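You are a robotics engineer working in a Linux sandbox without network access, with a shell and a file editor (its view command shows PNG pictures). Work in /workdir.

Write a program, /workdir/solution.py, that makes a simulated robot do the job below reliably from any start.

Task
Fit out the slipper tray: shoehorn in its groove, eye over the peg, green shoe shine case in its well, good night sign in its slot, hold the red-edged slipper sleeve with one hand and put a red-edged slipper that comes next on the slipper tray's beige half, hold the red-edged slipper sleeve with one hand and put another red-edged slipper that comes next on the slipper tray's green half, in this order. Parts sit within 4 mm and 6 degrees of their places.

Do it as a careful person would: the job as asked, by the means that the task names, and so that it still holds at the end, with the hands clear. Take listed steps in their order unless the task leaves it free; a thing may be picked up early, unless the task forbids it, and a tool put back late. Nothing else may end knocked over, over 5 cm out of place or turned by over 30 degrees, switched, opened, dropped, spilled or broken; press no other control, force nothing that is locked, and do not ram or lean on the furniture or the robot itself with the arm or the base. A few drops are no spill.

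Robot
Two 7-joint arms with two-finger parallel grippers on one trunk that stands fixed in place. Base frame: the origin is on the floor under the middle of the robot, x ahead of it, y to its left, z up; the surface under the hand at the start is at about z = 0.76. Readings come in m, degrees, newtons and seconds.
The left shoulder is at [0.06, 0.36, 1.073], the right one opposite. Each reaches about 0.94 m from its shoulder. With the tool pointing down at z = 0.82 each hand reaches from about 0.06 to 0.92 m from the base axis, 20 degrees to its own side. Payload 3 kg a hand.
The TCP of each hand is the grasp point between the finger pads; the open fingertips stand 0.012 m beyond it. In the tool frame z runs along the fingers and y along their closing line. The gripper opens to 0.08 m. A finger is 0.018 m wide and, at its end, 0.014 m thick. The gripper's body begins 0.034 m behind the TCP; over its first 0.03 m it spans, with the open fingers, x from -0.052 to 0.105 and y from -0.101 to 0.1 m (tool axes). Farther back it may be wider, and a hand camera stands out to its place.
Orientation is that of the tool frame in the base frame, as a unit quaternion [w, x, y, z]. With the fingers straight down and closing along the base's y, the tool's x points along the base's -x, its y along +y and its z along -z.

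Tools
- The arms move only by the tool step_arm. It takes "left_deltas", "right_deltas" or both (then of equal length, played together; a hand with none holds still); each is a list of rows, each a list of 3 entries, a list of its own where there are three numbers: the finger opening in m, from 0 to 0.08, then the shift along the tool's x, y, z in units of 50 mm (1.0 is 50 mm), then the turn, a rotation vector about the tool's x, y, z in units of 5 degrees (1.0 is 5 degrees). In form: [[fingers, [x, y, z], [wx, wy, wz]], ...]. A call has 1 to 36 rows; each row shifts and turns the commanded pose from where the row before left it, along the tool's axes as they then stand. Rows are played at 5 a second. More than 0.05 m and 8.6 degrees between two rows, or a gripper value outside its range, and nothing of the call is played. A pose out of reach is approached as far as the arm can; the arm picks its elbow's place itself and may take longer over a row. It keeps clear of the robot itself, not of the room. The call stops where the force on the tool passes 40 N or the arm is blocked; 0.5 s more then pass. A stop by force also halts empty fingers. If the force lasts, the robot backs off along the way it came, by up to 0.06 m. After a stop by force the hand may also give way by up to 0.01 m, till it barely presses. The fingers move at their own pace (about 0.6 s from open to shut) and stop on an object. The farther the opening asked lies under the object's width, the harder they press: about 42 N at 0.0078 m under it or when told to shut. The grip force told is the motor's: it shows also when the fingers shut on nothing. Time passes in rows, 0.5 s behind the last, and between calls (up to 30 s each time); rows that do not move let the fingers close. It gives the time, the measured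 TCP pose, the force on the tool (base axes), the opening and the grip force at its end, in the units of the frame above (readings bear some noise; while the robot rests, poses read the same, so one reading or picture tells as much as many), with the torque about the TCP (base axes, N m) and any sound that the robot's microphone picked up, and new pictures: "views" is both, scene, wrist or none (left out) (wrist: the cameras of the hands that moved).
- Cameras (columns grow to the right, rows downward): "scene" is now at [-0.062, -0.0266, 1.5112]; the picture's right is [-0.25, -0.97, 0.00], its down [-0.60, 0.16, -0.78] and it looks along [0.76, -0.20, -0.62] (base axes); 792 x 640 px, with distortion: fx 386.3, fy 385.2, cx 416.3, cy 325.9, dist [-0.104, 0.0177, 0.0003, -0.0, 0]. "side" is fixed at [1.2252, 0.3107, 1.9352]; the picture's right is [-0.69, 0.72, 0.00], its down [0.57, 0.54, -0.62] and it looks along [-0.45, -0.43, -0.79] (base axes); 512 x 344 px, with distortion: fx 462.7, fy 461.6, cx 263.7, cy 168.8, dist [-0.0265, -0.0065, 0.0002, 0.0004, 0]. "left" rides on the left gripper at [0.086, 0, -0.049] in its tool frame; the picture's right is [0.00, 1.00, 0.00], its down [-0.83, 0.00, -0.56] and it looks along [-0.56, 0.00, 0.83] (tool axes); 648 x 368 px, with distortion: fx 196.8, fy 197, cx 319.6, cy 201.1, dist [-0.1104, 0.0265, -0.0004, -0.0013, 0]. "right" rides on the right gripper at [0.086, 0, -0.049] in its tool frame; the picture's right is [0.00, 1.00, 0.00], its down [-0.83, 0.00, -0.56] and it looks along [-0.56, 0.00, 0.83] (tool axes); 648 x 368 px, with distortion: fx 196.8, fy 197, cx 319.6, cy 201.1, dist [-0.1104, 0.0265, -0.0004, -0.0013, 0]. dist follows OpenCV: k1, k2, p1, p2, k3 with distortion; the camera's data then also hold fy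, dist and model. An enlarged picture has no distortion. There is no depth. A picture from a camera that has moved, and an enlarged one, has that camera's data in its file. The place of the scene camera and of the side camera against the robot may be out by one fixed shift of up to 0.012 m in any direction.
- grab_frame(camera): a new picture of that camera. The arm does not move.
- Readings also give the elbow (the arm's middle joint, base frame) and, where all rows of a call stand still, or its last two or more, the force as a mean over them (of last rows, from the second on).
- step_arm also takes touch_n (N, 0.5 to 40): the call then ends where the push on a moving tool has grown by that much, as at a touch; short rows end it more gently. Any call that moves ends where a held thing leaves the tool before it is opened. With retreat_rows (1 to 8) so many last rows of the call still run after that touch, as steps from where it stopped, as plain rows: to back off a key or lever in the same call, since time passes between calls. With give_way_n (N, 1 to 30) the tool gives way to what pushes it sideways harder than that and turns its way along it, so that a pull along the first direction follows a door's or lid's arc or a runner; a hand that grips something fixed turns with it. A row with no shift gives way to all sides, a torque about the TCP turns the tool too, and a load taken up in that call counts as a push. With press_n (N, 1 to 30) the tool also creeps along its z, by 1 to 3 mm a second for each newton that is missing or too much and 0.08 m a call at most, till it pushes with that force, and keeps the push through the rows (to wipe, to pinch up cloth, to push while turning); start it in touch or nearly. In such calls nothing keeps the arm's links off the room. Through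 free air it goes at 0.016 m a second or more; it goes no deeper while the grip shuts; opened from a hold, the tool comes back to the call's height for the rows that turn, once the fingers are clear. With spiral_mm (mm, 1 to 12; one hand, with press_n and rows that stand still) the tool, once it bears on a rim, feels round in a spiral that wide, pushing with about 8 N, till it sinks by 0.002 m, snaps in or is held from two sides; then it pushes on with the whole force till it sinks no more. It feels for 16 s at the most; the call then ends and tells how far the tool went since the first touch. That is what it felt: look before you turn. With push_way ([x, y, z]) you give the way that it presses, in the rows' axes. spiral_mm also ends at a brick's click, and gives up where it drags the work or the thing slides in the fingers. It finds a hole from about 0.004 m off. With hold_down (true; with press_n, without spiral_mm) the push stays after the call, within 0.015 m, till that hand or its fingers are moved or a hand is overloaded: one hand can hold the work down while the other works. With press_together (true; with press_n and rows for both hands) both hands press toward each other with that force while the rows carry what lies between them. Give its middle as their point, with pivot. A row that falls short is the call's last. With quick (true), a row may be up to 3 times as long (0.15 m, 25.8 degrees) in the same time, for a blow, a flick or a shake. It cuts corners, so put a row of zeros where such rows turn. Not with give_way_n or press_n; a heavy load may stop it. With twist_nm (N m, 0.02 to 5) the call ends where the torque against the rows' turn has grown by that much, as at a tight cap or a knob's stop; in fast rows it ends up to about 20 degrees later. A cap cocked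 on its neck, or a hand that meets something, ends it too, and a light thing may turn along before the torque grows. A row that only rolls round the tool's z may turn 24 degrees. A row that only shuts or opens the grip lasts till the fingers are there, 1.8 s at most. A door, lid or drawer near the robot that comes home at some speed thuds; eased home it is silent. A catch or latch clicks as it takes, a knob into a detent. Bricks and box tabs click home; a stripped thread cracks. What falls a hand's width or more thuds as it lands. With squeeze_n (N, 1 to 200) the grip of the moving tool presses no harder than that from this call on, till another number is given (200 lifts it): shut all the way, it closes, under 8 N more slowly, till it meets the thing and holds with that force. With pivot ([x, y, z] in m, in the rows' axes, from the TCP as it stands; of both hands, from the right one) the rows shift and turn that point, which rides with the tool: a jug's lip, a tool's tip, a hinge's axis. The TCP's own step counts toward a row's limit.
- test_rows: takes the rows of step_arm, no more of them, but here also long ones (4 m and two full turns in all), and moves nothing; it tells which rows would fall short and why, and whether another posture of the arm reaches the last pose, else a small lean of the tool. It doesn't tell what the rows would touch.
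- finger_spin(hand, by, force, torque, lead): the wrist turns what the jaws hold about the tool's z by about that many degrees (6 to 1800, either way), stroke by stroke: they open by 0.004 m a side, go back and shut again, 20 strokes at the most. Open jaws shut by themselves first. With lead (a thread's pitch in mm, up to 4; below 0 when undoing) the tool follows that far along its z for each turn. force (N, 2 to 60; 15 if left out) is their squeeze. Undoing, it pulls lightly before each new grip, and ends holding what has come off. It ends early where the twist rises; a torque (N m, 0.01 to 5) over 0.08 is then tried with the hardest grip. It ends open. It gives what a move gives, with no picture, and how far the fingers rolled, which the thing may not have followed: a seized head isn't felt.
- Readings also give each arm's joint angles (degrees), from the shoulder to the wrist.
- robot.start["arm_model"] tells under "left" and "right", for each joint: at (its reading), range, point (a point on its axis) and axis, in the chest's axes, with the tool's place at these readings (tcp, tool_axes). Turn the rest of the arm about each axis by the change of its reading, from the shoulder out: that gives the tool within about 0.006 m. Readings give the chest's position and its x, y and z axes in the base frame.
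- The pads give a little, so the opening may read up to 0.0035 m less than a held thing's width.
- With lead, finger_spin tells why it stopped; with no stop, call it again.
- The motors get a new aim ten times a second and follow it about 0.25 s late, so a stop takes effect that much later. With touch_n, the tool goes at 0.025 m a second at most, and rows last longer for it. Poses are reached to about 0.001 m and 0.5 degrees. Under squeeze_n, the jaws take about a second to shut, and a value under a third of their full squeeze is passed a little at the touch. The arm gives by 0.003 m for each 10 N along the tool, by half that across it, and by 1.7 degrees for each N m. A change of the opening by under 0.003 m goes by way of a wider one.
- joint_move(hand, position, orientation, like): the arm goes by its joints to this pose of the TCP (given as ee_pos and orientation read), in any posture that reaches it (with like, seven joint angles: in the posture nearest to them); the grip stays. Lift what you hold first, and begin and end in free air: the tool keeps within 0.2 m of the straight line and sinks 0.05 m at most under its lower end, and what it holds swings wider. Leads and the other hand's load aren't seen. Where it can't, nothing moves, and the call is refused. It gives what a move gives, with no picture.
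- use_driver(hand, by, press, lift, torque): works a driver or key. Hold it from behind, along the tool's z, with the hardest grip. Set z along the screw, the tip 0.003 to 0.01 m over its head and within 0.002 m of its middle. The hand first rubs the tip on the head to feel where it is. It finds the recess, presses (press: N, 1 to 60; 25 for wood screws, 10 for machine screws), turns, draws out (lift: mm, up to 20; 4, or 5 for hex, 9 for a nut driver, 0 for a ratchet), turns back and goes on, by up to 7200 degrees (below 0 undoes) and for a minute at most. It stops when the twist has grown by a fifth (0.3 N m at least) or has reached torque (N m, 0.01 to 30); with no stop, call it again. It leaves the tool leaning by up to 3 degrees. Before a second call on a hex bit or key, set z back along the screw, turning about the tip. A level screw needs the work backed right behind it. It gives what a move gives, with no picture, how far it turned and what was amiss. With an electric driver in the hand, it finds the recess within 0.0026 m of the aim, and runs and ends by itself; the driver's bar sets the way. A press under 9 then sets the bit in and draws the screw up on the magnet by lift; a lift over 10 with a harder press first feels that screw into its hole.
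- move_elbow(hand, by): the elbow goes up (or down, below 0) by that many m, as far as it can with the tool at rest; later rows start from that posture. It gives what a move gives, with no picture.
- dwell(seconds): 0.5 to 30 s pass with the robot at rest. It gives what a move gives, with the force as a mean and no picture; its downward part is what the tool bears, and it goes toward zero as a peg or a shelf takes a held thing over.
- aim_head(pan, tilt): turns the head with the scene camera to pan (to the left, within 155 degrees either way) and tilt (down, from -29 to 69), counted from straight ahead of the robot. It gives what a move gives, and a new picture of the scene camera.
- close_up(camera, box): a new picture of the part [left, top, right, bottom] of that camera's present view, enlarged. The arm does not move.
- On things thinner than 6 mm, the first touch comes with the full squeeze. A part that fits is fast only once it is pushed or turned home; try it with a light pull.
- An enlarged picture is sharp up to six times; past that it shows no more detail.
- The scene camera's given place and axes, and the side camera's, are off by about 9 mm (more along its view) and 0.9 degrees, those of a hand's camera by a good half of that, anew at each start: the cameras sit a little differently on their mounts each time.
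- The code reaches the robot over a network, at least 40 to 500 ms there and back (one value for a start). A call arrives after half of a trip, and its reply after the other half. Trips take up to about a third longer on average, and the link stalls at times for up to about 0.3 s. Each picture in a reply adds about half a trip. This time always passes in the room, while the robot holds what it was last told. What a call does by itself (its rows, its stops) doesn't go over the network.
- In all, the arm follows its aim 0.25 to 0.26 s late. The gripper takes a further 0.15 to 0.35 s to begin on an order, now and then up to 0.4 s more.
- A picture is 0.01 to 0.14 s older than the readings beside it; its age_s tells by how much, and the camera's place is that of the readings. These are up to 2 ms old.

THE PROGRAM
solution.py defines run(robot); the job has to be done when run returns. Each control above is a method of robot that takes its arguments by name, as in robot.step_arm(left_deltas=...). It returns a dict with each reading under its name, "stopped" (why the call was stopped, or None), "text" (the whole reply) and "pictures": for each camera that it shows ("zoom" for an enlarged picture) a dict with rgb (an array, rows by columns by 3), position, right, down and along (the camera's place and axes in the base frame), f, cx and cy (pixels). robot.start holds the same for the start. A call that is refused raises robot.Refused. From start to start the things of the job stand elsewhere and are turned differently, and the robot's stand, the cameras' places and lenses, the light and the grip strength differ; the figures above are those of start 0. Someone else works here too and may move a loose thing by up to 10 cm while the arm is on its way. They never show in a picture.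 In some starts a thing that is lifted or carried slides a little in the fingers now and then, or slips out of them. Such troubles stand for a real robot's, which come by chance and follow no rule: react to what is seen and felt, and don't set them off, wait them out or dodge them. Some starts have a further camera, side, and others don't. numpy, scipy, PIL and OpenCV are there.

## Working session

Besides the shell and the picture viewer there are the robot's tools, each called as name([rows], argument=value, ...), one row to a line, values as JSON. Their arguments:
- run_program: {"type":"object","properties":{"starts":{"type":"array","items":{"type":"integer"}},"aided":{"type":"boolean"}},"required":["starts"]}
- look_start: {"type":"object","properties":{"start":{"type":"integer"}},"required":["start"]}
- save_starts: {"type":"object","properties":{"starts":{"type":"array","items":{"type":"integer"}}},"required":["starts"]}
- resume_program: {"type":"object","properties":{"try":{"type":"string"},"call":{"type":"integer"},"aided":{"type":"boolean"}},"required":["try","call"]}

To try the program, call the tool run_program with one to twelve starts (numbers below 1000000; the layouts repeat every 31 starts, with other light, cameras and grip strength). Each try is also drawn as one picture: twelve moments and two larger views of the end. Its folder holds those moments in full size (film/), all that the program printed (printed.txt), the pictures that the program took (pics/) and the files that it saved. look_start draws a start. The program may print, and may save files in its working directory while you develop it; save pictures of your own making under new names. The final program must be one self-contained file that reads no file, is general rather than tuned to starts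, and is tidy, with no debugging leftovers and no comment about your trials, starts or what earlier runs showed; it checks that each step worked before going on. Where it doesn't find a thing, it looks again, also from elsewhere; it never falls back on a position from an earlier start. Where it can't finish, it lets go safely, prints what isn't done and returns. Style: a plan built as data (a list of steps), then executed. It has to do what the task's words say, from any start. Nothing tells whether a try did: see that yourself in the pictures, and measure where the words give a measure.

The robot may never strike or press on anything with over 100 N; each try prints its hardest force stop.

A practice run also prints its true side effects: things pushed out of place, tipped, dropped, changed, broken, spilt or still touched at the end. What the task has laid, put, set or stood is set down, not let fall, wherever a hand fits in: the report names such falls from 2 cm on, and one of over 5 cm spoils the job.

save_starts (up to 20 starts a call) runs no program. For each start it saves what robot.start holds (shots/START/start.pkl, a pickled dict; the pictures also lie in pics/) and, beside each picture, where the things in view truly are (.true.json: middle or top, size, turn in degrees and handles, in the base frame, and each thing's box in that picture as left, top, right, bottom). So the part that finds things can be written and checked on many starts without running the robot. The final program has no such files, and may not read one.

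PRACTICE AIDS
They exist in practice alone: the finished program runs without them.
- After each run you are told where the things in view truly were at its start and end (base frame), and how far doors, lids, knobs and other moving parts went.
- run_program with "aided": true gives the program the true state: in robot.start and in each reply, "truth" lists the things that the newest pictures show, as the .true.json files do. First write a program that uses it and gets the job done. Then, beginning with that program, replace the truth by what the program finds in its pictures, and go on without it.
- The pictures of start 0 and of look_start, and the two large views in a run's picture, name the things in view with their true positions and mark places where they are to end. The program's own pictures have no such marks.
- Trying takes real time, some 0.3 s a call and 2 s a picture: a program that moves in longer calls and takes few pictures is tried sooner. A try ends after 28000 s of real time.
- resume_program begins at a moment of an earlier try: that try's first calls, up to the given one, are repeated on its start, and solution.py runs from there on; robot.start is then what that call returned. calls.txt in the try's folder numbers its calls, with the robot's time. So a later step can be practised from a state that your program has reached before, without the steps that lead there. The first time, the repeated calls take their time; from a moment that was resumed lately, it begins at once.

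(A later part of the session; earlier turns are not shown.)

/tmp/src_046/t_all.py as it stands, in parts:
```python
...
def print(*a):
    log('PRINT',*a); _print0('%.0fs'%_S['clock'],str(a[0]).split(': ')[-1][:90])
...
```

run_program(starts=[120,121,122,123,124,125,126,127,128,129])

```text
start 120: the program ran to its end; ended at 331 s after 175 calls; force stops 0; side effects: none; picture: runs/045_start120/film.png
truly, at the start (base frame, m): shoehorn middle [0.52, -0.138, 0.768], turned 14.0 degrees; shoe shine case middle [0.632, -0.227, 0.773], turned -83.0 degrees; good night sign middle [0.634, -0.082, 0.792], turned -70.0 degrees; red-edged slipper middle [0.59, 0.195, 0.764]; red-edged slipper sleeve middle [0.59, 0.174, 0.769]; slipper tray's beige half top [0.89, -0.224, 0.765], turned -90.0 degrees; red-edged slipper middle [0.59, 0.196, 0.773]; slipper tray's green half top [0.759, -0.224, 0.765], turned -90.0 degrees; sign holder middle [0.634, -0.082, 0.767], turned -70.0 degrees; coaster middle [0.76, 0.245, 0.763], turned -90.0 degrees; sponge middle [0.755, 0.08, 0.776]; slipper tray middle [0.834, -0.2, 0.775], turned -90.0 degrees
truly, at the end (base frame, m): shoehorn middle [0.84, -0.047, 0.78], turned -90.0 degrees; shoe shine case middle [0.704, -0.044, 0.785], turned -91.0 degrees; good night sign middle [0.939, -0.226, 0.792], turned -91.0 degrees; red-edged slipper middle [0.861, -0.224, 0.769]; red-edged slipper sleeve middle [0.592, 0.182, 0.77]; slipper tray's beige half top [0.861, -0.224, 0.765], turned -91.0 degrees; red-edged slipper middle [0.728, -0.223, 0.769]; slipper tray's green half top [0.73, -0.222, 0.765], turned -91.0 degrees; coaster middle [0.76, 0.245, 0.763], turned -90.0 degrees; coaster middle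 [0.76, 0.37, 0.763], turned -90.0 degrees; sign holder middle [0.632, -0.081, 0.767], turned -72.0 degrees; sponge middle [0.755, 0.08, 0.776]; slipper sleeve middle [0.774, -0.559, 0.769]; grey-edged slipper middle [0.776, -0.58, 0.776]; slipper tray middle [0.805, -0.199, 0.775], turned -91.0 degrees; grey-edged slipper middle [0.774, -0.58, 0.764]
The slipper tray is fitted out.

start 121: the program ran to its end; ended at 286 s after 193 calls; force stops 0; side effects: none; picture: runs/045_start121/film.png
truly, at the start (base frame, m): shoehorn middle [0.522, -0.012, 0.768], turned -167.0 degrees; shoe shine case middle [0.615, -0.215, 0.773], turned 138.0 degrees; good night sign middle [0.65, -0.008, 0.792], turned -91.0 degrees; red-edged slipper middle [0.59, 0.245, 0.764]; red-edged slipper sleeve middle [0.59, 0.224, 0.769]; slipper tray's beige half top [0.89, -0.174, 0.765], turned -90.0 degrees; red-edged slipper middle [0.59, 0.246, 0.773]; slipper tray's green half top [0.759, -0.174, 0.765], turned -90.0 degrees; sign holder middle [0.65, -0.008, 0.767], turned -91.0 degrees; slipper sleeve middle [0.774, -0.509, 0.769]; slipper tray middle [0.834, -0.15, 0.775], turned -90.0 degrees; grey-edged slipper middle [0.776, -0.53, 0.776]; sponge middle [0.755, 0.13, 0.776]; grey-edged slipper middle [0.774, -0.53, 0.764]; coaster middle [0.76, 0.295, 0.763], turned -90.0 degrees
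truly, at the end (base frame, m): shoehorn middle [0.83, 0.003, 0.78], turned -91.0 degrees; shoe shine case middle [0.698, 0.006, 0.785], turned 89.0 degrees; good night sign middle [0.931, -0.175, 0.792], turned -91.0 degrees; red-edged slipper middle [0.85, -0.171, 0.769]; red-edged slipper sleeve middle [0.588, 0.23, 0.772]; slipper tray's beige half top [0.852, -0.174, 0.765], turned -91.0 degrees; red-edged slipper middle [0.721, -0.173, 0.769]; slipper tray's green half top [0.721, -0.172, 0.765], turned -91.0 degrees; coaster middle [0.76, 0.295, 0.763], turned -90.0 degrees; coaster middle [0.76, 0.42, 0.763], turned -90.0 degrees; slipper sleeve middle [0.774, -0.509, 0.769]; grey-edged slipper middle [0.776, -0.53, 0.776]; grey-edged slipper middle [0.774, -0.53, 0.764]; sponge middle [0.755, 0.13, 0.776]; slipper tray middle [0.796, -0.149, 0.775], turned -91.0 degrees; sign holder middle [0.636, -0.007, 0.767], turned -91.0 degrees
hold the sleeve and put a slipper on the green half: the slipper for the green half does not lie right
The slipper tray is fitted out.

start 122: the program ran to its end; ended at 285 s after 159 calls; force stops 0; side effects: none; picture: runs/045_start122/film.png
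truly, at the start (base frame, m): shoehorn middle [0.511, -0.148, 0.768], turned -8.0 degrees; shoe shine case middle [0.607, -0.174, 0.773], turned -29.0 degrees; good night sign middle [0.598, -0.03, 0.792], turned -82.0 degrees; red-edged slipper middle [0.59, 0.246, 0.773]; red-edged slipper sleeve middle [0.59, 0.224, 0.769]; slipper tray's beige half top [0.89, -0.174, 0.765], turned -90.0 degrees; red-edged slipper middle [0.59, 0.245, 0.764]; slipper tray's green half top [0.759, -0.174, 0.765], turned -90.0 degrees; coaster middle [0.76, 0.295, 0.763], turned -90.0 degrees; sponge middle [0.755, 0.13, 0.776]; sign holder middle [0.598, -0.03, 0.767], turned -82.0 degrees; coaster middle [0.76, 0.42, 0.763], turned -90.0 degrees; slipper sleeve middle [0.774, -0.509, 0.769]; slipper tray middle [0.834, -0.15, 0.775], turned -90.0 degrees; grey-edged slipper middle [0.776, -0.53, 0.776]; grey-edged slipper middle [0.774, -0.531, 0.764]
truly, at the end (base frame, m): shoehorn middle [0.832, 0.004, 0.78], turned -90.0 degrees; shoe shine case middle [0.698, 0.006, 0.785], turned -91.0 degrees; good night sign middle [0.937, -0.173, 0.792], turned -90.0 degrees; red-edged slipper middle [0.854, -0.172, 0.769]; red-edged slipper sleeve middle [0.591, 0.234, 0.77]; slipper tray's beige half top [0.856, -0.173, 0.765], turned -90.0 degrees; red-edged slipper middle [0.722, -0.174, 0.769]; slipper tray's green half top [0.725, -0.172, 0.765], turned -90.0 degrees; coaster middle [0.76, 0.295, 0.763], turned -90.0 degrees; coaster middle [0.76, 0.42, 0.763], turned -90.0 degrees; slipper sleeve middle [0.774, -0.509, 0.769]; grey-edged slipper middle [0.776, -0.53, 0.776]; grey-edged slipper middle [0.774, -0.531, 0.764]; sponge middle [0.755, 0.13, 0.776]; sign holder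 middle [0.598, -0.03, 0.767], turned -82.0 degrees; slipper tray middle [0.799, -0.149, 0.775], turned -90.0 degrees
The slipper tray is fitted out.

start 123: the program ran to its end; ended at 289 s after 166 calls; force stops 1, the hardest at 40 N; side effects: none; picture: runs/045_start123/film.png
truly, at the start (base frame, m): shoehorn middle [0.52, -0.052, 0.768], turned 132.0 degrees; shoe shine case middle [0.563, -0.216, 0.773], turned -17.0 degrees; good night sign middle [0.636, -0.086, 0.792], turned -91.0 degrees; red-edged slipper middle [0.59, 0.196, 0.773]; red-edged slipper sleeve middle [0.59, 0.174, 0.769]; slipper tray's beige half top [0.89, -0.224, 0.765], turned -90.0 degrees; red-edged slipper middle [0.59, 0.195, 0.764]; slipper tray's green half top [0.759, -0.224, 0.765], turned -90.0 degrees; sign holder middle [0.636, -0.086, 0.767], turned -91.0 degrees; sponge middle [0.755, 0.08, 0.776]; coaster middle [0.76, 0.245, 0.763], turned -90.0 degrees; slipper tray middle [0.834, -0.2, 0.775], turned -90.0 degrees; coaster middle [0.76, 0.37, 0.763], turned -90.0 degrees
truly, at the end (base frame, m): shoehorn middle [0.839, -0.047, 0.78], turned -91.0 degrees; shoe shine case middle [0.704, -0.046, 0.785], turned -91.0 degrees; good night sign middle [0.939, -0.225, 0.792], turned -90.0 degrees; red-edged slipper middle [0.86, -0.224, 0.769]; red-edged slipper sleeve middle [0.592, 0.18, 0.773]; slipper tray's beige half top [0.861, -0.225, 0.765], turned -91.0 degrees; red-edged slipper middle [0.729, -0.223, 0.769]; slipper tray's green half top [0.73, -0.223, 0.765], turned -91.0 degrees; coaster middle [0.76, 0.245, 0.763], turned -90.0 degrees; coaster middle [0.76, 0.37, 0.763], turned -90.0 degrees; sign holder middle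 [0.636, -0.086, 0.767], turned -91.0 degrees; sponge middle [0.755, 0.08, 0.776]; slipper sleeve middle [0.774, -0.559, 0.769]; grey-edged slipper middle [0.776, -0.58, 0.776]; slipper tray middle [0.805, -0.2, 0.775], turned -91.0 degrees; grey-edged slipper middle [0.774, -0.58, 0.764]
hold the sleeve and put a slipper on the beige half: the right arm did not arrive: stopped in row 4 (right hand): the force on the tool passed its limit at 40 N (the readings are from after the stop); the commanded pose is now the measured one
The slipper tray is fitted out.

start 124: the program ran to its end; ended at 270 s after 171 calls; force stops 0; side effects: none; picture: runs/045_start124/film.png
truly, at the start (base frame, m): shoehorn middle [0.48, -0.258, 0.768], turned -5.0 degrees; shoe shine case middle [0.607, -0.334, 0.773], turned 150.0 degrees; good night sign middle [0.598, -0.147, 0.792], turned -112.0 degrees; red-edged slipper middle [0.59, 0.096, 0.773]; red-edged slipper sleeve middle [0.59, 0.074, 0.769]; slipper tray's beige half top [0.89, -0.324, 0.765], turned -90.0 degrees; red-edged slipper middle [0.59, 0.095, 0.764]; slipper tray's green half top [0.759, -0.324, 0.765], turned -90.0 degrees; sign holder middle [0.598, -0.147, 0.767], turned -112.0 degrees; sponge middle [0.755, -0.02, 0.776]; coaster middle [0.76, 0.145, 0.763], turned -90.0 degrees; coaster middle [0.76, 0.27, 0.763], turned -90.0 degrees
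truly, at the end (base frame, m): shoehorn middle [0.833, -0.146, 0.78], turned -91.0 degrees; shoe shine case middle [0.7, -0.144, 0.785], turned 89.0 degrees; good night sign middle [0.935, -0.325, 0.792], turned -91.0 degrees; red-edged slipper middle [0.855, -0.324, 0.769]; red-edged slipper sleeve middle [0.592, 0.091, 0.773]; slipper tray's beige half top [0.856, -0.324, 0.765], turned -91.0 degrees; red-edged slipper middle [0.725, -0.323, 0.769]; slipper tray's green half top [0.725, -0.322, 0.765], turned -91.0 degrees; sign holder middle [0.597, -0.147, 0.767], turned -112.0 degrees; coaster middle [0.76, 0.145, 0.763], turned -90.0 degrees; coaster middle [0.76, 0.27, 0.763], turned -90.0 degrees; slipper tray middle [0.8, -0.299, 0.775], turned -91.0 degrees; sponge middle [0.755, -0.02, 0.776]
hold the sleeve and put a slipper on the beige half: the slipper for the beige half does not lie right
The slipper tray is fitted out.

start 125: the program ran to its end; ended at 310 s after 180 calls; force stops 0; side effects: none; picture: runs/045_start125/film.png
truly, at the start (base frame, m): shoehorn middle [0.496, -0.08, 0.768], turned -20.0 degrees; shoe shine case middle [0.633, -0.253, 0.773], turned 14.0 degrees; good night sign middle [0.594, -0.062, 0.792], turned -109.0 degrees; red-edged slipper middle [0.59, 0.195, 0.764]; red-edged slipper sleeve middle [0.59, 0.174, 0.769]; slipper tray's beige half top [0.89, -0.224, 0.765], turned -90.0 degrees; red-edged slipper middle [0.59, 0.196, 0.773]; slipper tray's green half top [0.759, -0.224, 0.765], turned -90.0 degrees; sponge middle [0.755, 0.08, 0.776]; coaster middle [0.76, 0.245, 0.763], turned -90.0 degrees; coaster middle [0.76, 0.37, 0.763], turned -90.0 degrees; sign holder middle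 [0.594, -0.062, 0.767], turned -109.0 degrees; wooden tray middle [0.99, 0.215, 0.791], turned -90.0 degrees
truly, at the end (base frame, m): shoehorn middle [0.841, -0.047, 0.78], turned -91.0 degrees; shoe shine case middle [0.708, -0.044, 0.785], turned 90.0 degrees; good night sign middle [0.94, -0.226, 0.792], turned -91.0 degrees; red-edged slipper middle [0.861, -0.224, 0.769]; red-edged slipper sleeve middle [0.595, 0.182, 0.772]; slipper tray's beige half top [0.862, -0.224, 0.765], turned -91.0 degrees; red-edged slipper middle [0.731, -0.223, 0.769]; slipper tray's green half top [0.732, -0.222, 0.765], turned -91.0 degrees; coaster middle [0.76, 0.245, 0.763], turned -90.0 degrees; coaster middle [0.76, 0.37, 0.763], turned -90.0 degrees; sign holder middle [0.593, -0.061, 0.767], turned -109.0 degrees; sponge middle [0.755, 0.08, 0.776]; slipper sleeve middle [0.774, -0.559, 0.769]; grey-edged slipper middle [0.776, -0.58, 0.776]; grey-edged slipper middle [0.774, -0.58, 0.764]; slipper tray middle [0.806, -0.199, 0.775], turned -91.0 degrees
put the shoehorn in its groove, eye over the peg: the right arm did not arrive: stopped in row 3 (right hand): the held thing left the tool; the commanded pose is now the measured one
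The slipper tray is fitted out.

start 126: the program ran to its end; ended at 342 s after 197 calls; force stops 0; side effects: none; picture: runs/045_start126/film.png
truly, at the start (base frame, m): shoehorn middle [0.519, -0.161, 0.768], turned -175.0 degrees; shoe shine case middle [0.628, -0.274, 0.773], turned -114.0 degrees; good night sign middle [0.625, -0.091, 0.792], turned -75.0 degrees; red-edged slipper middle [0.59, 0.146, 0.773]; red-edged slipper sleeve middle [0.59, 0.124, 0.769]; slipper tray's beige half top [0.89, -0.274, 0.765], turned -90.0 degrees; red-edged slipper middle [0.59, 0.145, 0.764]; slipper tray's green half top [0.759, -0.274, 0.765], turned -90.0 degrees; sign holder middle [0.625, -0.091, 0.767], turned -75.0 degrees; coaster middle [0.76, 0.195, 0.763], turned -90.0 degrees; coaster middle [0.76, 0.32, 0.763], turned -90.0 degrees; sponge middle [0.755, 0.03, 0.776]; slipper tray middle [0.834, -0.25, 0.775], turned -90.0 degrees
truly, at the end (base frame, m): shoehorn middle [0.834, -0.097, 0.78], turned -90.0 degrees; shoe shine case middle [0.699, -0.096, 0.785], turned -91.0 degrees; good night sign middle [0.935, -0.278, 0.792], turned -91.0 degrees; red-edged slipper middle [0.857, -0.275, 0.769]; red-edged slipper sleeve middle [0.587, 0.129, 0.771]; slipper tray's beige half top [0.857, -0.276, 0.765], turned -91.0 degrees; red-edged slipper middle [0.727, -0.274, 0.769]; slipper tray's green half top [0.726, -0.274, 0.765], turned -91.0 degrees; coaster middle [0.76, 0.195, 0.763], turned -90.0 degrees; coaster middle [0.76, 0.32, 0.763], turned -90.0 degrees; sign holder middle [0.625, -0.091, 0.767], turned -75.0 degrees; slipper tray middle [0.8, -0.251, 0.775], turned -91.0 degrees; sponge middle [0.755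, 0.03, 0.776]; slipper sleeve middle [0.774, -0.609, 0.769]; grey-edged slipper middle [0.776, -0.63, 0.776]
put the shoehorn in its groove, eye over the peg: the right arm did not arrive: stopped in row 9 (right hand): the held thing left the tool; the commanded pose is now the measured one
The slipper tray is fitted out.

start 127: the program ran to its end; ended at 268 s after 177 calls; force stops 0; side effects: none; picture: runs/045_start127/film.png
truly, at the start (base frame, m): shoehorn middle [0.506, -0.134, 0.768], turned 156.0 degrees; shoe shine case middle [0.489, -0.005, 0.773], turned 44.0 degrees; good night sign middle [0.625, 0.014, 0.792], turned -78.0 degrees; red-edged slipper middle [0.59, 0.245, 0.764]; red-edged slipper sleeve middle [0.59, 0.224, 0.769]; slipper tray's beige half top [0.89, -0.174, 0.765], turned -90.0 degrees; red-edged slipper middle [0.59, 0.246, 0.773]; slipper tray's green half top [0.759, -0.174, 0.765], turned -90.0 degrees; coaster middle [0.76, 0.295, 0.763], turned -90.0 degrees; sponge middle [0.755, 0.13, 0.776]; sign holder middle [0.625, 0.014, 0.767], turned -78.0 degrees; coaster middle [0.76, 0.42, 0.763], turned -90.0 degrees; slipper tray middle [0.834, -0.15, 0.775], turned -90.0 degrees
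truly, at the end (base frame, m): shoehorn middle [0.831, 0.002, 0.78], turned -91.0 degrees; shoe shine case middle [0.698, 0.004, 0.785], turned 89.0 degrees; good night sign middle [0.932, -0.177, 0.792], turned -91.0 degrees; red-edged slipper middle [0.852, -0.176, 0.769]; red-edged slipper sleeve middle [0.592, 0.233, 0.768]; slipper tray's beige half top [0.854, -0.176, 0.765], turned -91.0 degrees; red-edged slipper middle [0.722, -0.175, 0.769]; slipper tray's green half top [0.723, -0.174, 0.765], turned -91.0 degrees; coaster middle [0.76, 0.295, 0.763], turned -90.0 degrees; coaster middle [0.76, 0.42, 0.763], turned -90.0 degrees; slipper sleeve middle [0.774, -0.509, 0.769]; grey-edged slipper middle [0.776, -0.53, 0.776]; grey-edged slipper middle [0.774, -0.531, 0.764]; sponge middle [0.755, 0.13, 0.776]; slipper tray middle [0.797, -0.151, 0.775], turned -91.0 degrees
The slipper tray is fitted out.

start 128: the program ran to its end; ended at 363 s after 205 calls; force stops 0; side effects: none; picture: runs/045_start128/film.png
truly, at the start (base frame, m): shoehorn middle [0.496, -0.015, 0.768], turned 158.0 degrees; shoe shine case middle [0.639, -0.148, 0.773], turned 13.0 degrees; good night sign middle [0.591, 0.003, 0.792], turned -80.0 degrees; red-edged slipper middle [0.59, 0.245, 0.764]; red-edged slipper sleeve middle [0.59, 0.224, 0.769]; slipper tray's beige half top [0.89, -0.174, 0.765], turned -90.0 degrees; red-edged slipper middle [0.59, 0.246, 0.773]; slipper tray's green half top [0.759, -0.174, 0.765], turned -90.0 degrees; sign holder middle [0.591, 0.003, 0.767], turned -80.0 degrees; sponge middle [0.755, 0.13, 0.776]; coaster middle [0.76, 0.295, 0.763], turned -90.0 degrees; coaster middle [0.76, 0.42, 0.763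], turned -90.0 degrees; slipper tray middle [0.834, -0.15, 0.775], turned -90.0 degrees
truly, at the end (base frame, m): shoehorn middle [0.83, 0.004, 0.78], turned 90.0 degrees; shoe shine case middle [0.696, 0.004, 0.785], turned 89.0 degrees; good night sign middle [0.933, -0.176, 0.792], turned -90.0 degrees; red-edged slipper middle [0.852, -0.174, 0.769]; red-edged slipper sleeve middle [0.594, 0.238, 0.774]; slipper tray's beige half top [0.854, -0.175, 0.765], turned -90.0 degrees; red-edged slipper middle [0.722, -0.175, 0.769]; slipper tray's green half top [0.723, -0.174, 0.765], turned -90.0 degrees; coaster middle [0.76, 0.295, 0.763], turned -90.0 degrees; coaster middle [0.76, 0.42, 0.763], turned -90.0 degrees; slipper sleeve middle [0.774, -0.509, 0.769]; grey-edged slipper middle [0.776, -0.53, 0.776]; grey-edged slipper middle [0.774, -0.53, 0.764]; sponge middle [0.755, 0.13, 0.776]; slipper tray middle [0.798, -0.15, 0.775], turned -90.0 degrees; sign holder middle [0.591, 0.002, 0.767], turned -80.0 degrees
put the shoehorn in its groove, eye over the peg: the right arm did not arrive: stopped in row 8 (right hand): the held thing left the tool; the commanded pose is now the measured one
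The slipper tray is fitted out.

start 129: the program ran to its end; ended at 374 s after 218 calls; force stops 0; side effects: none; picture: runs/045_start129/film.png
truly, at the start (base frame, m): shoehorn middle [0.469, 0.039, 0.768], turned 1.0 degrees; shoe shine case middle [0.536, 0.024, 0.773], turned 4.0 degrees; good night sign middle [0.648, 0.001, 0.792], turned -88.0 degrees; red-edged slipper middle [0.59, 0.246, 0.773]; red-edged slipper sleeve middle [0.59, 0.224, 0.769]; slipper tray's beige half top [0.89, -0.174, 0.765], turned -90.0 degrees; red-edged slipper middle [0.59, 0.245, 0.764]; slipper tray's green half top [0.759, -0.174, 0.765], turned -90.0 degrees; coaster middle [0.76, 0.295, 0.763], turned -90.0 degrees; sponge middle [0.755, 0.13, 0.776]; slipper tray middle [0.834, -0.15, 0.775], turned -90.0 degrees; coaster middle [0.76, 0.42, 0.763], turned -90.0 degrees; sign holder middle [0.648, 0.001, 0.767], turned -88.0 degrees; slipper sleeve middle [0.774, -0.509, 0.769]; grey-edged slipper middle [0.776, -0.53, 0.776]; grey-edged slipper middle [0.774, -0.53, 0.764]
truly, at the end (base frame, m): shoehorn middle [0.832, 0.001, 0.78], turned -92.0 degrees; shoe shine case middle [0.698, 0.004, 0.785], turned 89.0 degrees; good night sign middle [0.93, -0.179, 0.792], turned -92.0 degrees; red-edged slipper middle [0.85, -0.175, 0.769]; red-edged slipper sleeve middle [0.59, 0.237, 0.772]; slipper tray's beige half top [0.851, -0.177, 0.765], turned -92.0 degrees; red-edged slipper middle [0.719, -0.175, 0.769]; slipper tray's green half top [0.72, -0.174, 0.765], turned -92.0 degrees; coaster middle [0.76, 0.295, 0.763], turned -90.0 degrees; coaster middle [0.76, 0.42, 0.763], turned -90.0 degrees; slipper sleeve middle [0.774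, -0.509, 0.769]; grey-edged slipper middle [0.776, -0.53, 0.776]; grey-edged slipper middle [0.774, -0.53, 0.764]; sponge middle [0.755, 0.13, 0.776]; slipper tray middle [0.795, -0.152, 0.775], turned -92.0 degrees
hold the sleeve and put a slipper on the beige half: the slipper for the beige half does not lie right
The slipper tray is fitted out.
```

View /workdir/runs/045_start128/film.png

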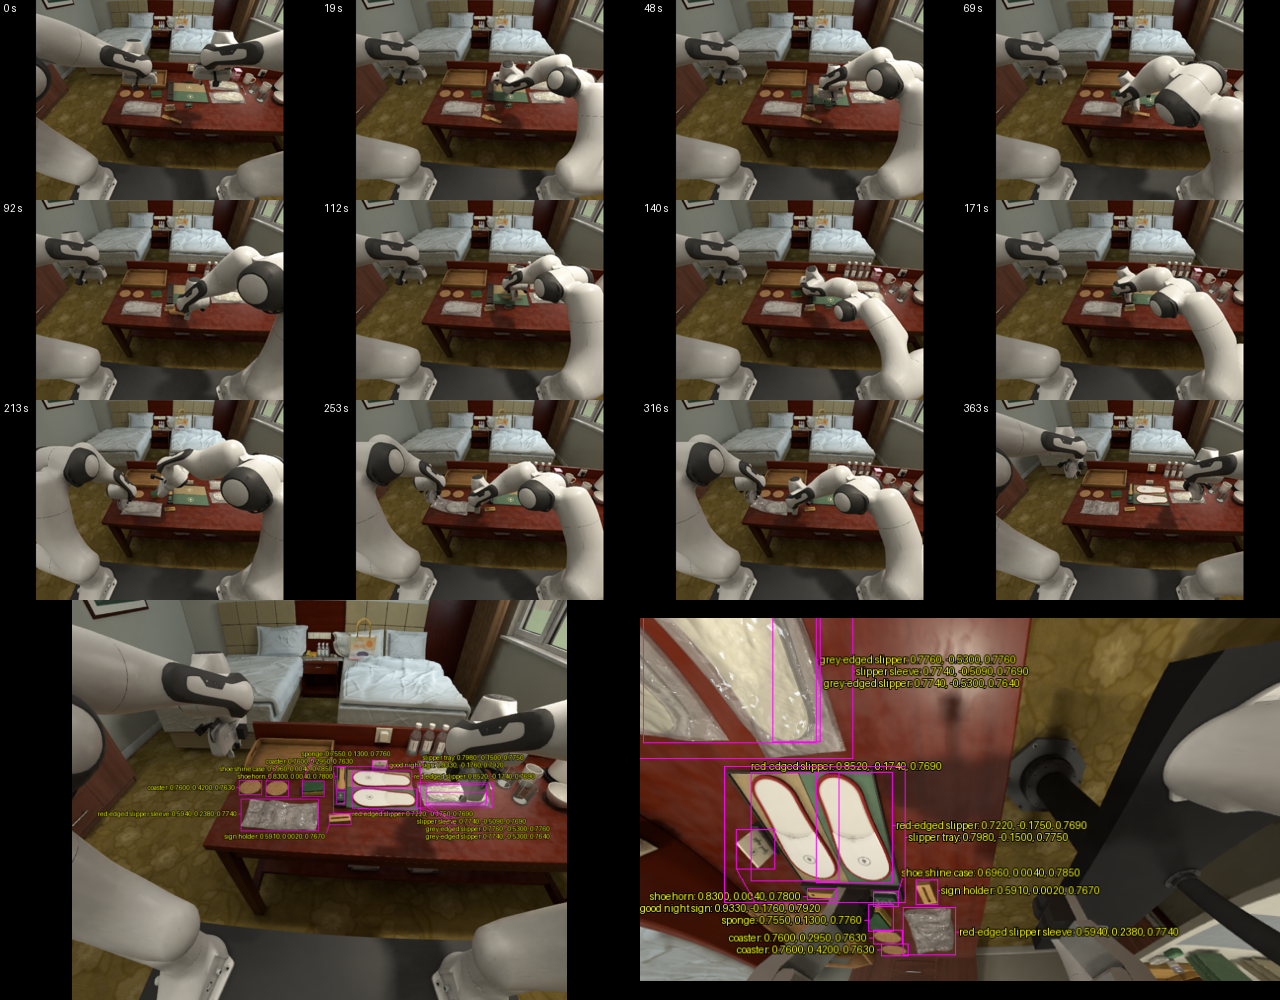

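```bash
cd /workdir; ls runs/045_start128 runs/045_start128/film; ls runs/045_start128/pics | grep png | tr '\n' ' '; sed -n 20,75p runs/045_start128/calls.txt | cut -c1-200
```

```text
runs/045_start128:
calls.txt
film
film.png
pics
printed.txt
solution.py

runs/045_start128/film:
00_0s.png
01_19s.png
02_48s.png
03_69s.png
04_92s.png
05_112s.png
06_140s.png
07_171s.png
08_213s.png
09_253s.png
10_316s.png
11_363s.png
000_left.png 000_right.png 000_scene.png 000_side.png 003_right.png 006_right.png 009_right.png 011_right.png 014_right.png 016_right.png 019_right.png 026_right.png 030_right.png 031_zoom.png 034_right.png 035_zoom.png 039_right.png 040_zoom.png 051_right.png 052_right.png 053_zoom.png 057_right.png 058_zoom.png 061_right.png 062_zoom.png 065_right.png 066_zoom.png 069_right.png 070_zoom.png 074_right.png 075_zoom.png 078_right.png 079_zoom.png 082_right.png 083_zoom.png 086_right.png 087_zoom.png 101_right.png 102_zoom.png 110_right.png 111_zoom.png 119_right.png 120_zoom.png 124_right.png 125_zoom.png 132_right.png 133_zoom.png 139_right.png 140_zoom.png 143_right.png 144_zoom.png 152_right.png 153_zoom.png 158_right.png 159_zoom.png 162_right.png 165_right.png 172_right.png 173_zoom.png 182_right.png 183_zoom.png 185_right.png 186_zoom.png 207_right.png 208_zoom.png 211_right.png 212_zoom.png 214_right.png 215_zoom.png 234_right.png 235_zoom.png 20 36.5 s step_arm
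21 36.8 s grab_frame
22 37.6 s test_rows
23 42.6 s step_arm
24 43.0 s grab_frame
25 43.6 s close_up
26 45.3 s test_rows
27 46.3 s step_arm
28 46.8 s grab_frame
29 47.4 s close_up
30 48.2 s test_rows
31 52.1 s step_arm
32 52.5 s grab_frame
33 53.2 s close_up
34 54.6 s step_arm
35 56.4 s step_arm
36 58.1 s step_arm
37 59.6 s step_arm
38 62.0 s step_arm
39 63.0 s step_arm
40 68.9 s step_arm
41 69.3 s grab_frame
42 71.0 s grab_frame
43 71.6 s close_up
44 72.3 s test_rows
45 74.7 s step_arm
46 75.1 s grab_frame
47 75.6 s close_up
48 76.3 s test_rows
49 77.8 s step_arm
50 78.2 s grab_frame
51 78.9 s close_up
52 81.3 s step_arm
53 81.7 s grab_frame
54 82.3 s close_up
55 83.5 s test_rows
56 85.4 s step_arm
57 85.8 s grab_frame
58 86.3 s close_up
59 87.1 s test_rows
60 88.5 s step_arm
61 88.9 s grab_frame
62 89.5 s close_up
63 92.0 s step_arm
64 92.5 s grab_frame
65 93.1 s close_up
66 94.4 s test_rows
67 96.0 s step_arm
68 96.5 s grab_frame
69 97.0 s close_up
70 100.0 s step_arm
71 100.4 s grab_frame
72 101.1 s close_up
73 103.3 s step_arm
74 105.8 s step_arm
75 107.6 s step_arm
```

```bash
cd /workdir && python3 - <<'E'
from PIL import Image, ImageDraw
n=['040_zoom','053_zoom','058_zoom','066_zoom','075_zoom','087_zoom','102_zoom','111_zoom','120_zoom']
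W,H=520,296
S=Image.new('RGB',(3*W,3*H))
for i,a in enumerate(n):
    im=Image.open(f'runs/045_start128/pics/{a}.png').convert('RGB').resize((W,H)); ImageDraw.Draw(im).text((4,4),a,fill='yellow'); S.paste(im,(i%3*W,i//3*H))
S.save('view/m.png')
E
```

```text
(no output)
```

View /workdir/view/m.png

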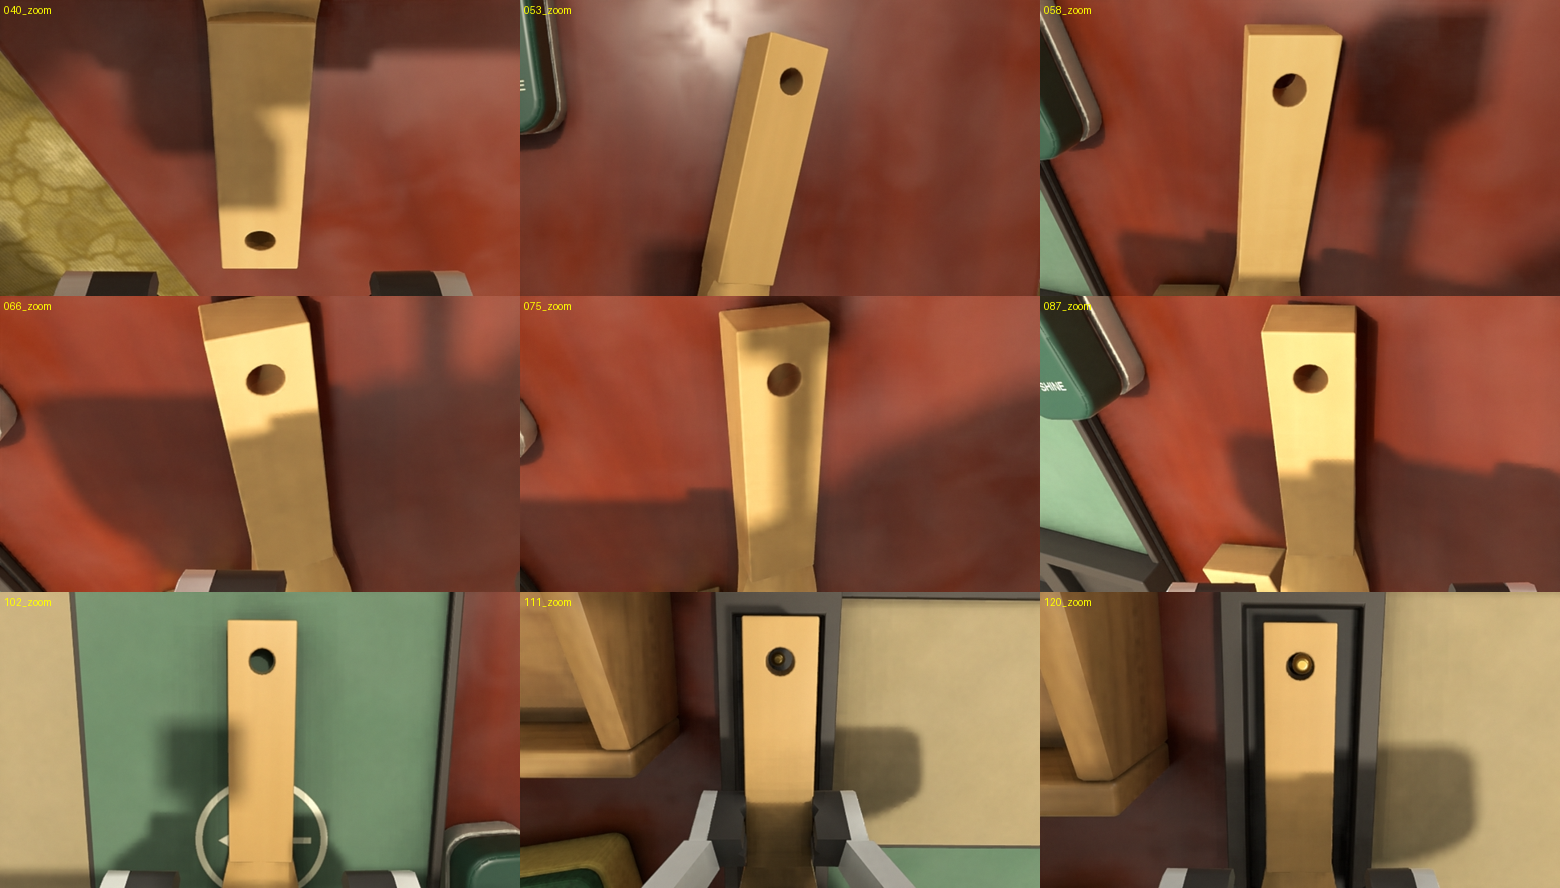

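```bash
cd /workdir && python3 - <<'E'
from PIL import Image, ImageDraw
import glob
W,H=400,300
S=Image.new('RGB',(4*W,3*H))
for i,s in enumerate(range(120,130)):
    f=sorted(glob.glob(f'runs/045_start{s}/film/*.png'))[-1]
    im=Image.open(f).convert('RGB'); w,h=im.size
    if i==0: print(im.size)
    im=im.crop((int(w*.30),int(h*.30),int(w*.86),int(h*.72))).resize((W,H),Image.LANCZOS); ImageDraw.Draw(im).text((4,4),str(s),fill='yellow'); S.paste(im,(i%4*W,i//4*H))
S.save('view/m.png')
n=['039_right','051_right','052_right','057_right','061_right','101_right']
S=Image.new('RGB',(648*2,368*3))
for i,a in enumerate(n):
    S.paste(Image.open(f'runs/045_start128/pics/{a}.png').convert('RGB'),(i%2*648,i//2*368))
S.save('view/m2.png')
E
cat tools/dv.py | head -40; cat src/t_all.py src/t_drop.py; sed -n 1,87p src/dev.py
```

```text
(640, 400)
import sys; sys.path.insert(0,'/workdir/tools')
import glob,os,time
for f in ['a_base','b_sight','c_things']:
    if os.path.exists(f'/workdir/src/{f}.py'): exec(compile(open(f'/workdir/src/{f}.py').read(),f,'exec'))
from dat import dat
from mont import mont
np.set_printoptions(suppress=True,precision=2,linewidth=200)
SS=(6,7,9,10,11,16,21,25,26,30)
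def views(s,mount=np.eye(4)):
    out=[]
    for d in dat(s):
        v=View(d[2],d[3],mount,np.zeros(3)); v.hide_fingers(0.08); v.tag=d[0]; v.kind=d[1]; v.truth={t['name']:t for t in d[4]} if d[4] else out[-1].truth; v.hand=d[3]; out.append(v)
    return out
def drawv(v,items,gain=1.0,scale=1):
    im=np.clip(v.picture['rgb'][...,::-1]*float(gain),0,255).astype(np.uint8).copy(); im[v.clear==0]//=2
    im=cv2.resize(im,None,fx=scale,fy=scale,interpolation=cv2.INTER_CUBIC)
    for E,pose in items:
        sg=v.edges(E,pose,0.0008); m=abs(v.misses(sg,pose))
        if not len(m): continue
        for u,k in zip((v.pixels(carry(pose,sg[0]))+0.5)*scale-0.5,m):
            cv2.circle(im,(int(round(u[0]*16)),int(round(u[1]*16))),14,(0,255,255) if k<2.5 else (0,0,255),-1,cv2.LINE_AA,4)
    return im
def p6(P): return np.r_[P[:3,3]*1e3,turn_of(P)]
import pickle
def rv(run):
    out=[]
    for who,n,p,hand,w,mount,T in pickle.load(open(f'/workdir/runs/{run}/views.pkl','rb')):
        p=dict(p); p['rgb']=cv2.imdecode(p.pop('jpg'),1); v=View(p,hand,*((*mount,np.zeros(3))[:3] if isinstance(mount,tuple) else (mount,np.zeros(3),np.zeros(3)))); (w<0.5 and v.hide_fingers(w)); v.who,v.n,v.hand,v.w,v.truth=who,n,hand,w,T; v.zoom='dist' not in p; out.append(v)
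    return out
def wire(v,items,gain=1.4):
    im=np.clip(v.picture['rgb'][...,::-1]*float(gain),0,255).astype(np.uint8).copy()
    for pts,col in items:
        for u in v.pixels(pts):
            if abs(u).max()<3000: cv2.circle(im,(int(round(u[0]*16)),int(round(u[1]*16))),14,col,-1,cv2.LINE_AA,4)
    return im
_run0=run
def print(*a):
    log('PRINT',*a); _print0('%.0fs'%_S['clock'],str(a[0]).split(': ')[-1][:90])
_co0=carry_out
def carry_out(job,step):
    log('==',step.text); _S['job']=job; r=_co0(job,step)
    return r
def _wrap(name):
    f=getattr(Job,name)
    def g(self,*a,**k):
        r=f(self,*a,**k)
        log('  --',name,r if isinstance(r,(bool,np.bool_)) else '', 'heel',None if self.heel is None else p6(self.heel))
        if name in('find_heel','lies_right'): slips()
        return r
    setattr(Job,name,g)
for _n in ('find_heel','is_bare','pinch_heel','lies_right'): _wrap(_n)
_red0=redness
def redness(v,p):
    r=_red0(v,p); log('    redness',np.round(r*100)); return r
def run(robot):
    _S['lag']=0; _S['hash']=int(abs(robot.start['left_ee_pos'][0])*1e4+abs(robot.start['right_ee_pos'][1])*1e4+abs(robot.start['right_ee_pos'][2])*1e4); log('HASH',_S['hash']%4)
    try: _run0(_Rob(robot))
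    except Exception: log(_tb.format_exc()); _print0(_tb.format_exc())
    _print0('clock',_S['clock']); dump()
# deliberate drops in rigid-only tries
import random as _rnd
_mv0=Arm.move
def _drop_move(self,*way,**k):
    job=_S['job']; D=_S['drop']
    if self.side=='right' and job.held is D[0] and D[1] is not None and _sys._getframe(1).f_code.co_name=='travel':
        track=self.track(way); n=max(1,int(D[1]*(len(track)-1))); D[1]=None
        self.play(self.rows(track[:n+1][-37:]) if n<36 else self.rows(track[:n+1]))
        w=self.width; self.opening=min(w+0.006,0.08); self.play(self.still(4)); self.opening=0.0; self.play(self.still(5)); lag=_rnd.randrange(5)
        if track[n+1:n+1+lag]: self.play(self.rows([self.aim]+track[n+1:n+1+lag]))
        log('DROP',D[0].name,tp(self.pose),'part',p6(self.pose@job.in_hand)); job.robot.grab_frame(camera='scene'); truth(D[2])
        t=_S['truth'].get(D[2]); _print0('DROP',D[2],np.round((self.pose@job.in_hand@D[0].middle)[:3,3],3).tolist(),'->',t and (t['centre'],t['yaw'],t['tilt'],t['foot_top_z']))
        raise Setback('dropped')
    return _mv0(self,*way,**k)
def run(robot):
    _S['lag']=0; h=int(abs(robot.start['left_ee_pos'][0])*1e4+abs(robot.start['right_ee_pos'][1])*1e4+abs(robot.start['right_ee_pos'][2])*1e4); _rnd.seed(h+SEED)
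    job=Job(_Rob(robot)); _S['job']=job; _S['drop']=[None,None,None]; Arm.move=_drop_move
    try:
        for step in PLAN[:2]: carry_out(job,step)
        for step,n in zip(PLAN[2:5],('shoehorn','shoe shine case','good night sign')):
            part=step.arguments[0]
            if part.name not in DROPS and part.name not in ALSO: continue
            _S['drop']=[part,(0.15+0.85*_rnd.random()) if part.name in DROPS else None,n]; step.tries=6
            ok=carry_out(job,step); _print0('OK' if ok else 'FAILED',n); truth(n)
            if not ok:
                job.regroup()
                if not set(LIES[part])&set(job.places): job.places[part]=frame((0.3,0.5,0.5))
            if job.held: break
    except Exception: log(_tb.format_exc()); _print0(_tb.format_exc())
    dump()
SEED=2; DROPS=("shoehorn","shoe shine case","good night sign"); ALSO=()



# ================================================================ DEV
import pickle as _pk, traceback as _tb, sys as _sys, time as _time
np.set_printoptions(suppress=True,precision=1,linewidth=220)
_LOG=open('log.txt','w'); _S={'truth':{}, 'n':0,'clock':0,'views':[], 'all':[]}
_print0=print
def log(*a): _print0('%6.1f'%_S['clock'],*a,file=_LOG,flush=True)
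def p6(P): return np.r_[P[:3,3]*1e3,turn_of(P)]
def tp(P): return np.r_[P[:3,3]*1e3,tool_angles(P)]
class _Rob:
    def __init__(s,r): s._r=r; s.start=r.start; s.Refused=r.Refused
    def __getattr__(s,n):
        f=getattr(s._r,n)
        def g(**k):
            r=f(**k); _S['n']+=1; _S['clock']=r.get('clock',_S['clock'])
            if r.get('truth'):
                seen=set()
                for t in r['truth']:
                    nm=t['name']
                    if nm=='red-edged slipper':
                        if nm not in seen: _S['truth'][nm]=[]
                        _S['truth'][nm].append(t); seen.add(nm)
                    else: _S['truth'][nm]=t
            who=_sys._getframe(1); names=[]
            while who and len(names)<5: names.append(who.f_code.co_name); who=who.f_back
            if n=='step_arm':
                for sd in('left','right'):
                    if sd+'_deltas' in k:
                        A=Arm(None,sd,r)
                        log('  #%d'%_S['n'],'<'.join(x for x in names if x not in('play','_play')),sd[0],len(k[sd+'_deltas']),tp(A.pose),'F',r[sd+'_wrist_force'],'w%.1f/%.1f g%.0f/%.0f'%(r['left_grip_width']*1e3,r['right_grip_width']*1e3,r['left_grip_force'],r['right_grip_force']),'q',np.round(r[sd+'_joint angles']).astype(int).tolist(),('STOP '+r['stopped'][:70]) if r['stopped'] else '', 'SOUND '+r['text'].split('sound')[1][:60] if 'sound' in r['text'] else '')
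            elif n=='test_rows':
                if 'every row is in reach' not in r['text']: log('  #%d test'%_S['n'],r['text'][:200].replace('\n',' '))
            return r
        return g
_fit0=fit
def fit(views,edges,pose,reaches,*a,**k):
    P,sh=_fit0(views,edges,pose,reaches,*a,**k); who=_sys._getframe(1).f_code.co_name
    if who not in('spot','calibrate') and (sh>0.6 or who not in('glimpses','<listcomp>')):
        log('    fit',who,'#%d'%_S['n'],'share %.2f'%sh,'change',p6(inv(pose)@P),'at',p6(P))
        for v in views: v.marks=getattr(v,'marks',[])+[(v.edges(edges,P,0.001),P,k.get('tolerance',0.00012))]
        for i,v in enumerate(views):
            im=np.clip(v.picture['rgb'][...,::-1]*1.4,0,255).astype(np.uint8).copy()
            for sg,Q,tol in v.marks:
                if len(sg[0]):
                    for u,m in zip(v.pixels(carry(Q,sg[0])),abs(v.misses(sg,Q,tol))): cv2.circle(im,(int(round(u[0]*16)),int(round(u[1]*16))),16,(0,255,255) if m<2.5 else (255,0,0),-1,cv2.LINE_AA,4)
            cv2.imwrite('v%03d_%d.jpg'%(v.n,i),im)
    return P,sh
_look0=Desk.look
def _look(self,*a,**k):
    V=_look0(self,*a,**k); who=_sys._getframe(1).f_code.co_name
    for v in V:
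        v.n=_S['n']; _S['all'].append((who,_S['n'],{**{a:b for a,b in v.picture.items() if a!='rgb'},'jpg':cv2.imencode('.jpg',v.picture['rgb'],[1,97])[1]},self.right.pose,self.right.width+1*bool(self.held),(self.mount,self.offset,self.cast),dict(_S['truth'])))
    return V
Desk.look=_look
_spot0=Desk.spot
def _spot(self,view,thing,*a):
    P=_spot0(self,view,thing,*a); log('    spot',thing.name,None if P is None else p6(P)); return P
Desk.spot=_spot
def truth(*names):
    for n in names:
        t=_S['truth'].get(n)
        for t in (t if isinstance(t,list) else [t]):
            if t: log('    TRUE',{k:v for k,v in t.items() if k not in('size','box')})
def slips():
    out=[]
    for t in _S['truth'].get('red-edged slipper',[]):
        cs=np.array(t['corners']); i=min((norm(cs[i]-cs[(i+1)%4]),i) for i in range(4))[1]
        heel=(cs[i]+cs[(i+1)%4])/2; toe=(cs[(i+2)%4]+cs[(i+3)%4])/2; u=toe-heel
        out.append((heel,np.degrees(np.arctan2(u[1],u[0]))))
        log('    SLIP heel',heel*1e3,'toe',toe*1e3,'yaw %.1f'%out[-1][1],'mid',t['centre'],'roll %.0f'%(1e3*(cs[i]-cs[(i+1)%4])[2]))
    t=_S['truth'].get('red-edged slipper sleeve')
    if t: log('    SLEEVE',t['centre'],np.round(np.array(t.get('corners',[0]))*1e3).astype(int).tolist())
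    return out
def dump(): _pk.dump(_S['all'],open('views.pkl','wb'))
_play0=Arm.play
def _play(self,rows,**k):
    aim=self.aim
    for _,s,t in rows: aim=aim@twist(np.r_[np.multiply(s,0.05),np.radians(t)*5])
    r=_play0(self,rows,**k)
    if _S.get('lag',1): log('        lag',(self.pose-aim)[:3,3]*1e3,turn_of(self.pose@inv(aim)))
    return r
Arm.play=_play
_set0=Fitter.settle
def _settle(self,part,pose):
    log('  -- settle',part.name,p6(pose)); _print0('  found',part.name,np.round((pose@part.middle)[:3,3],3).tolist(),round(heading(pose))); return _set0(self,part,pose)
Fitter.settle=_settle
```

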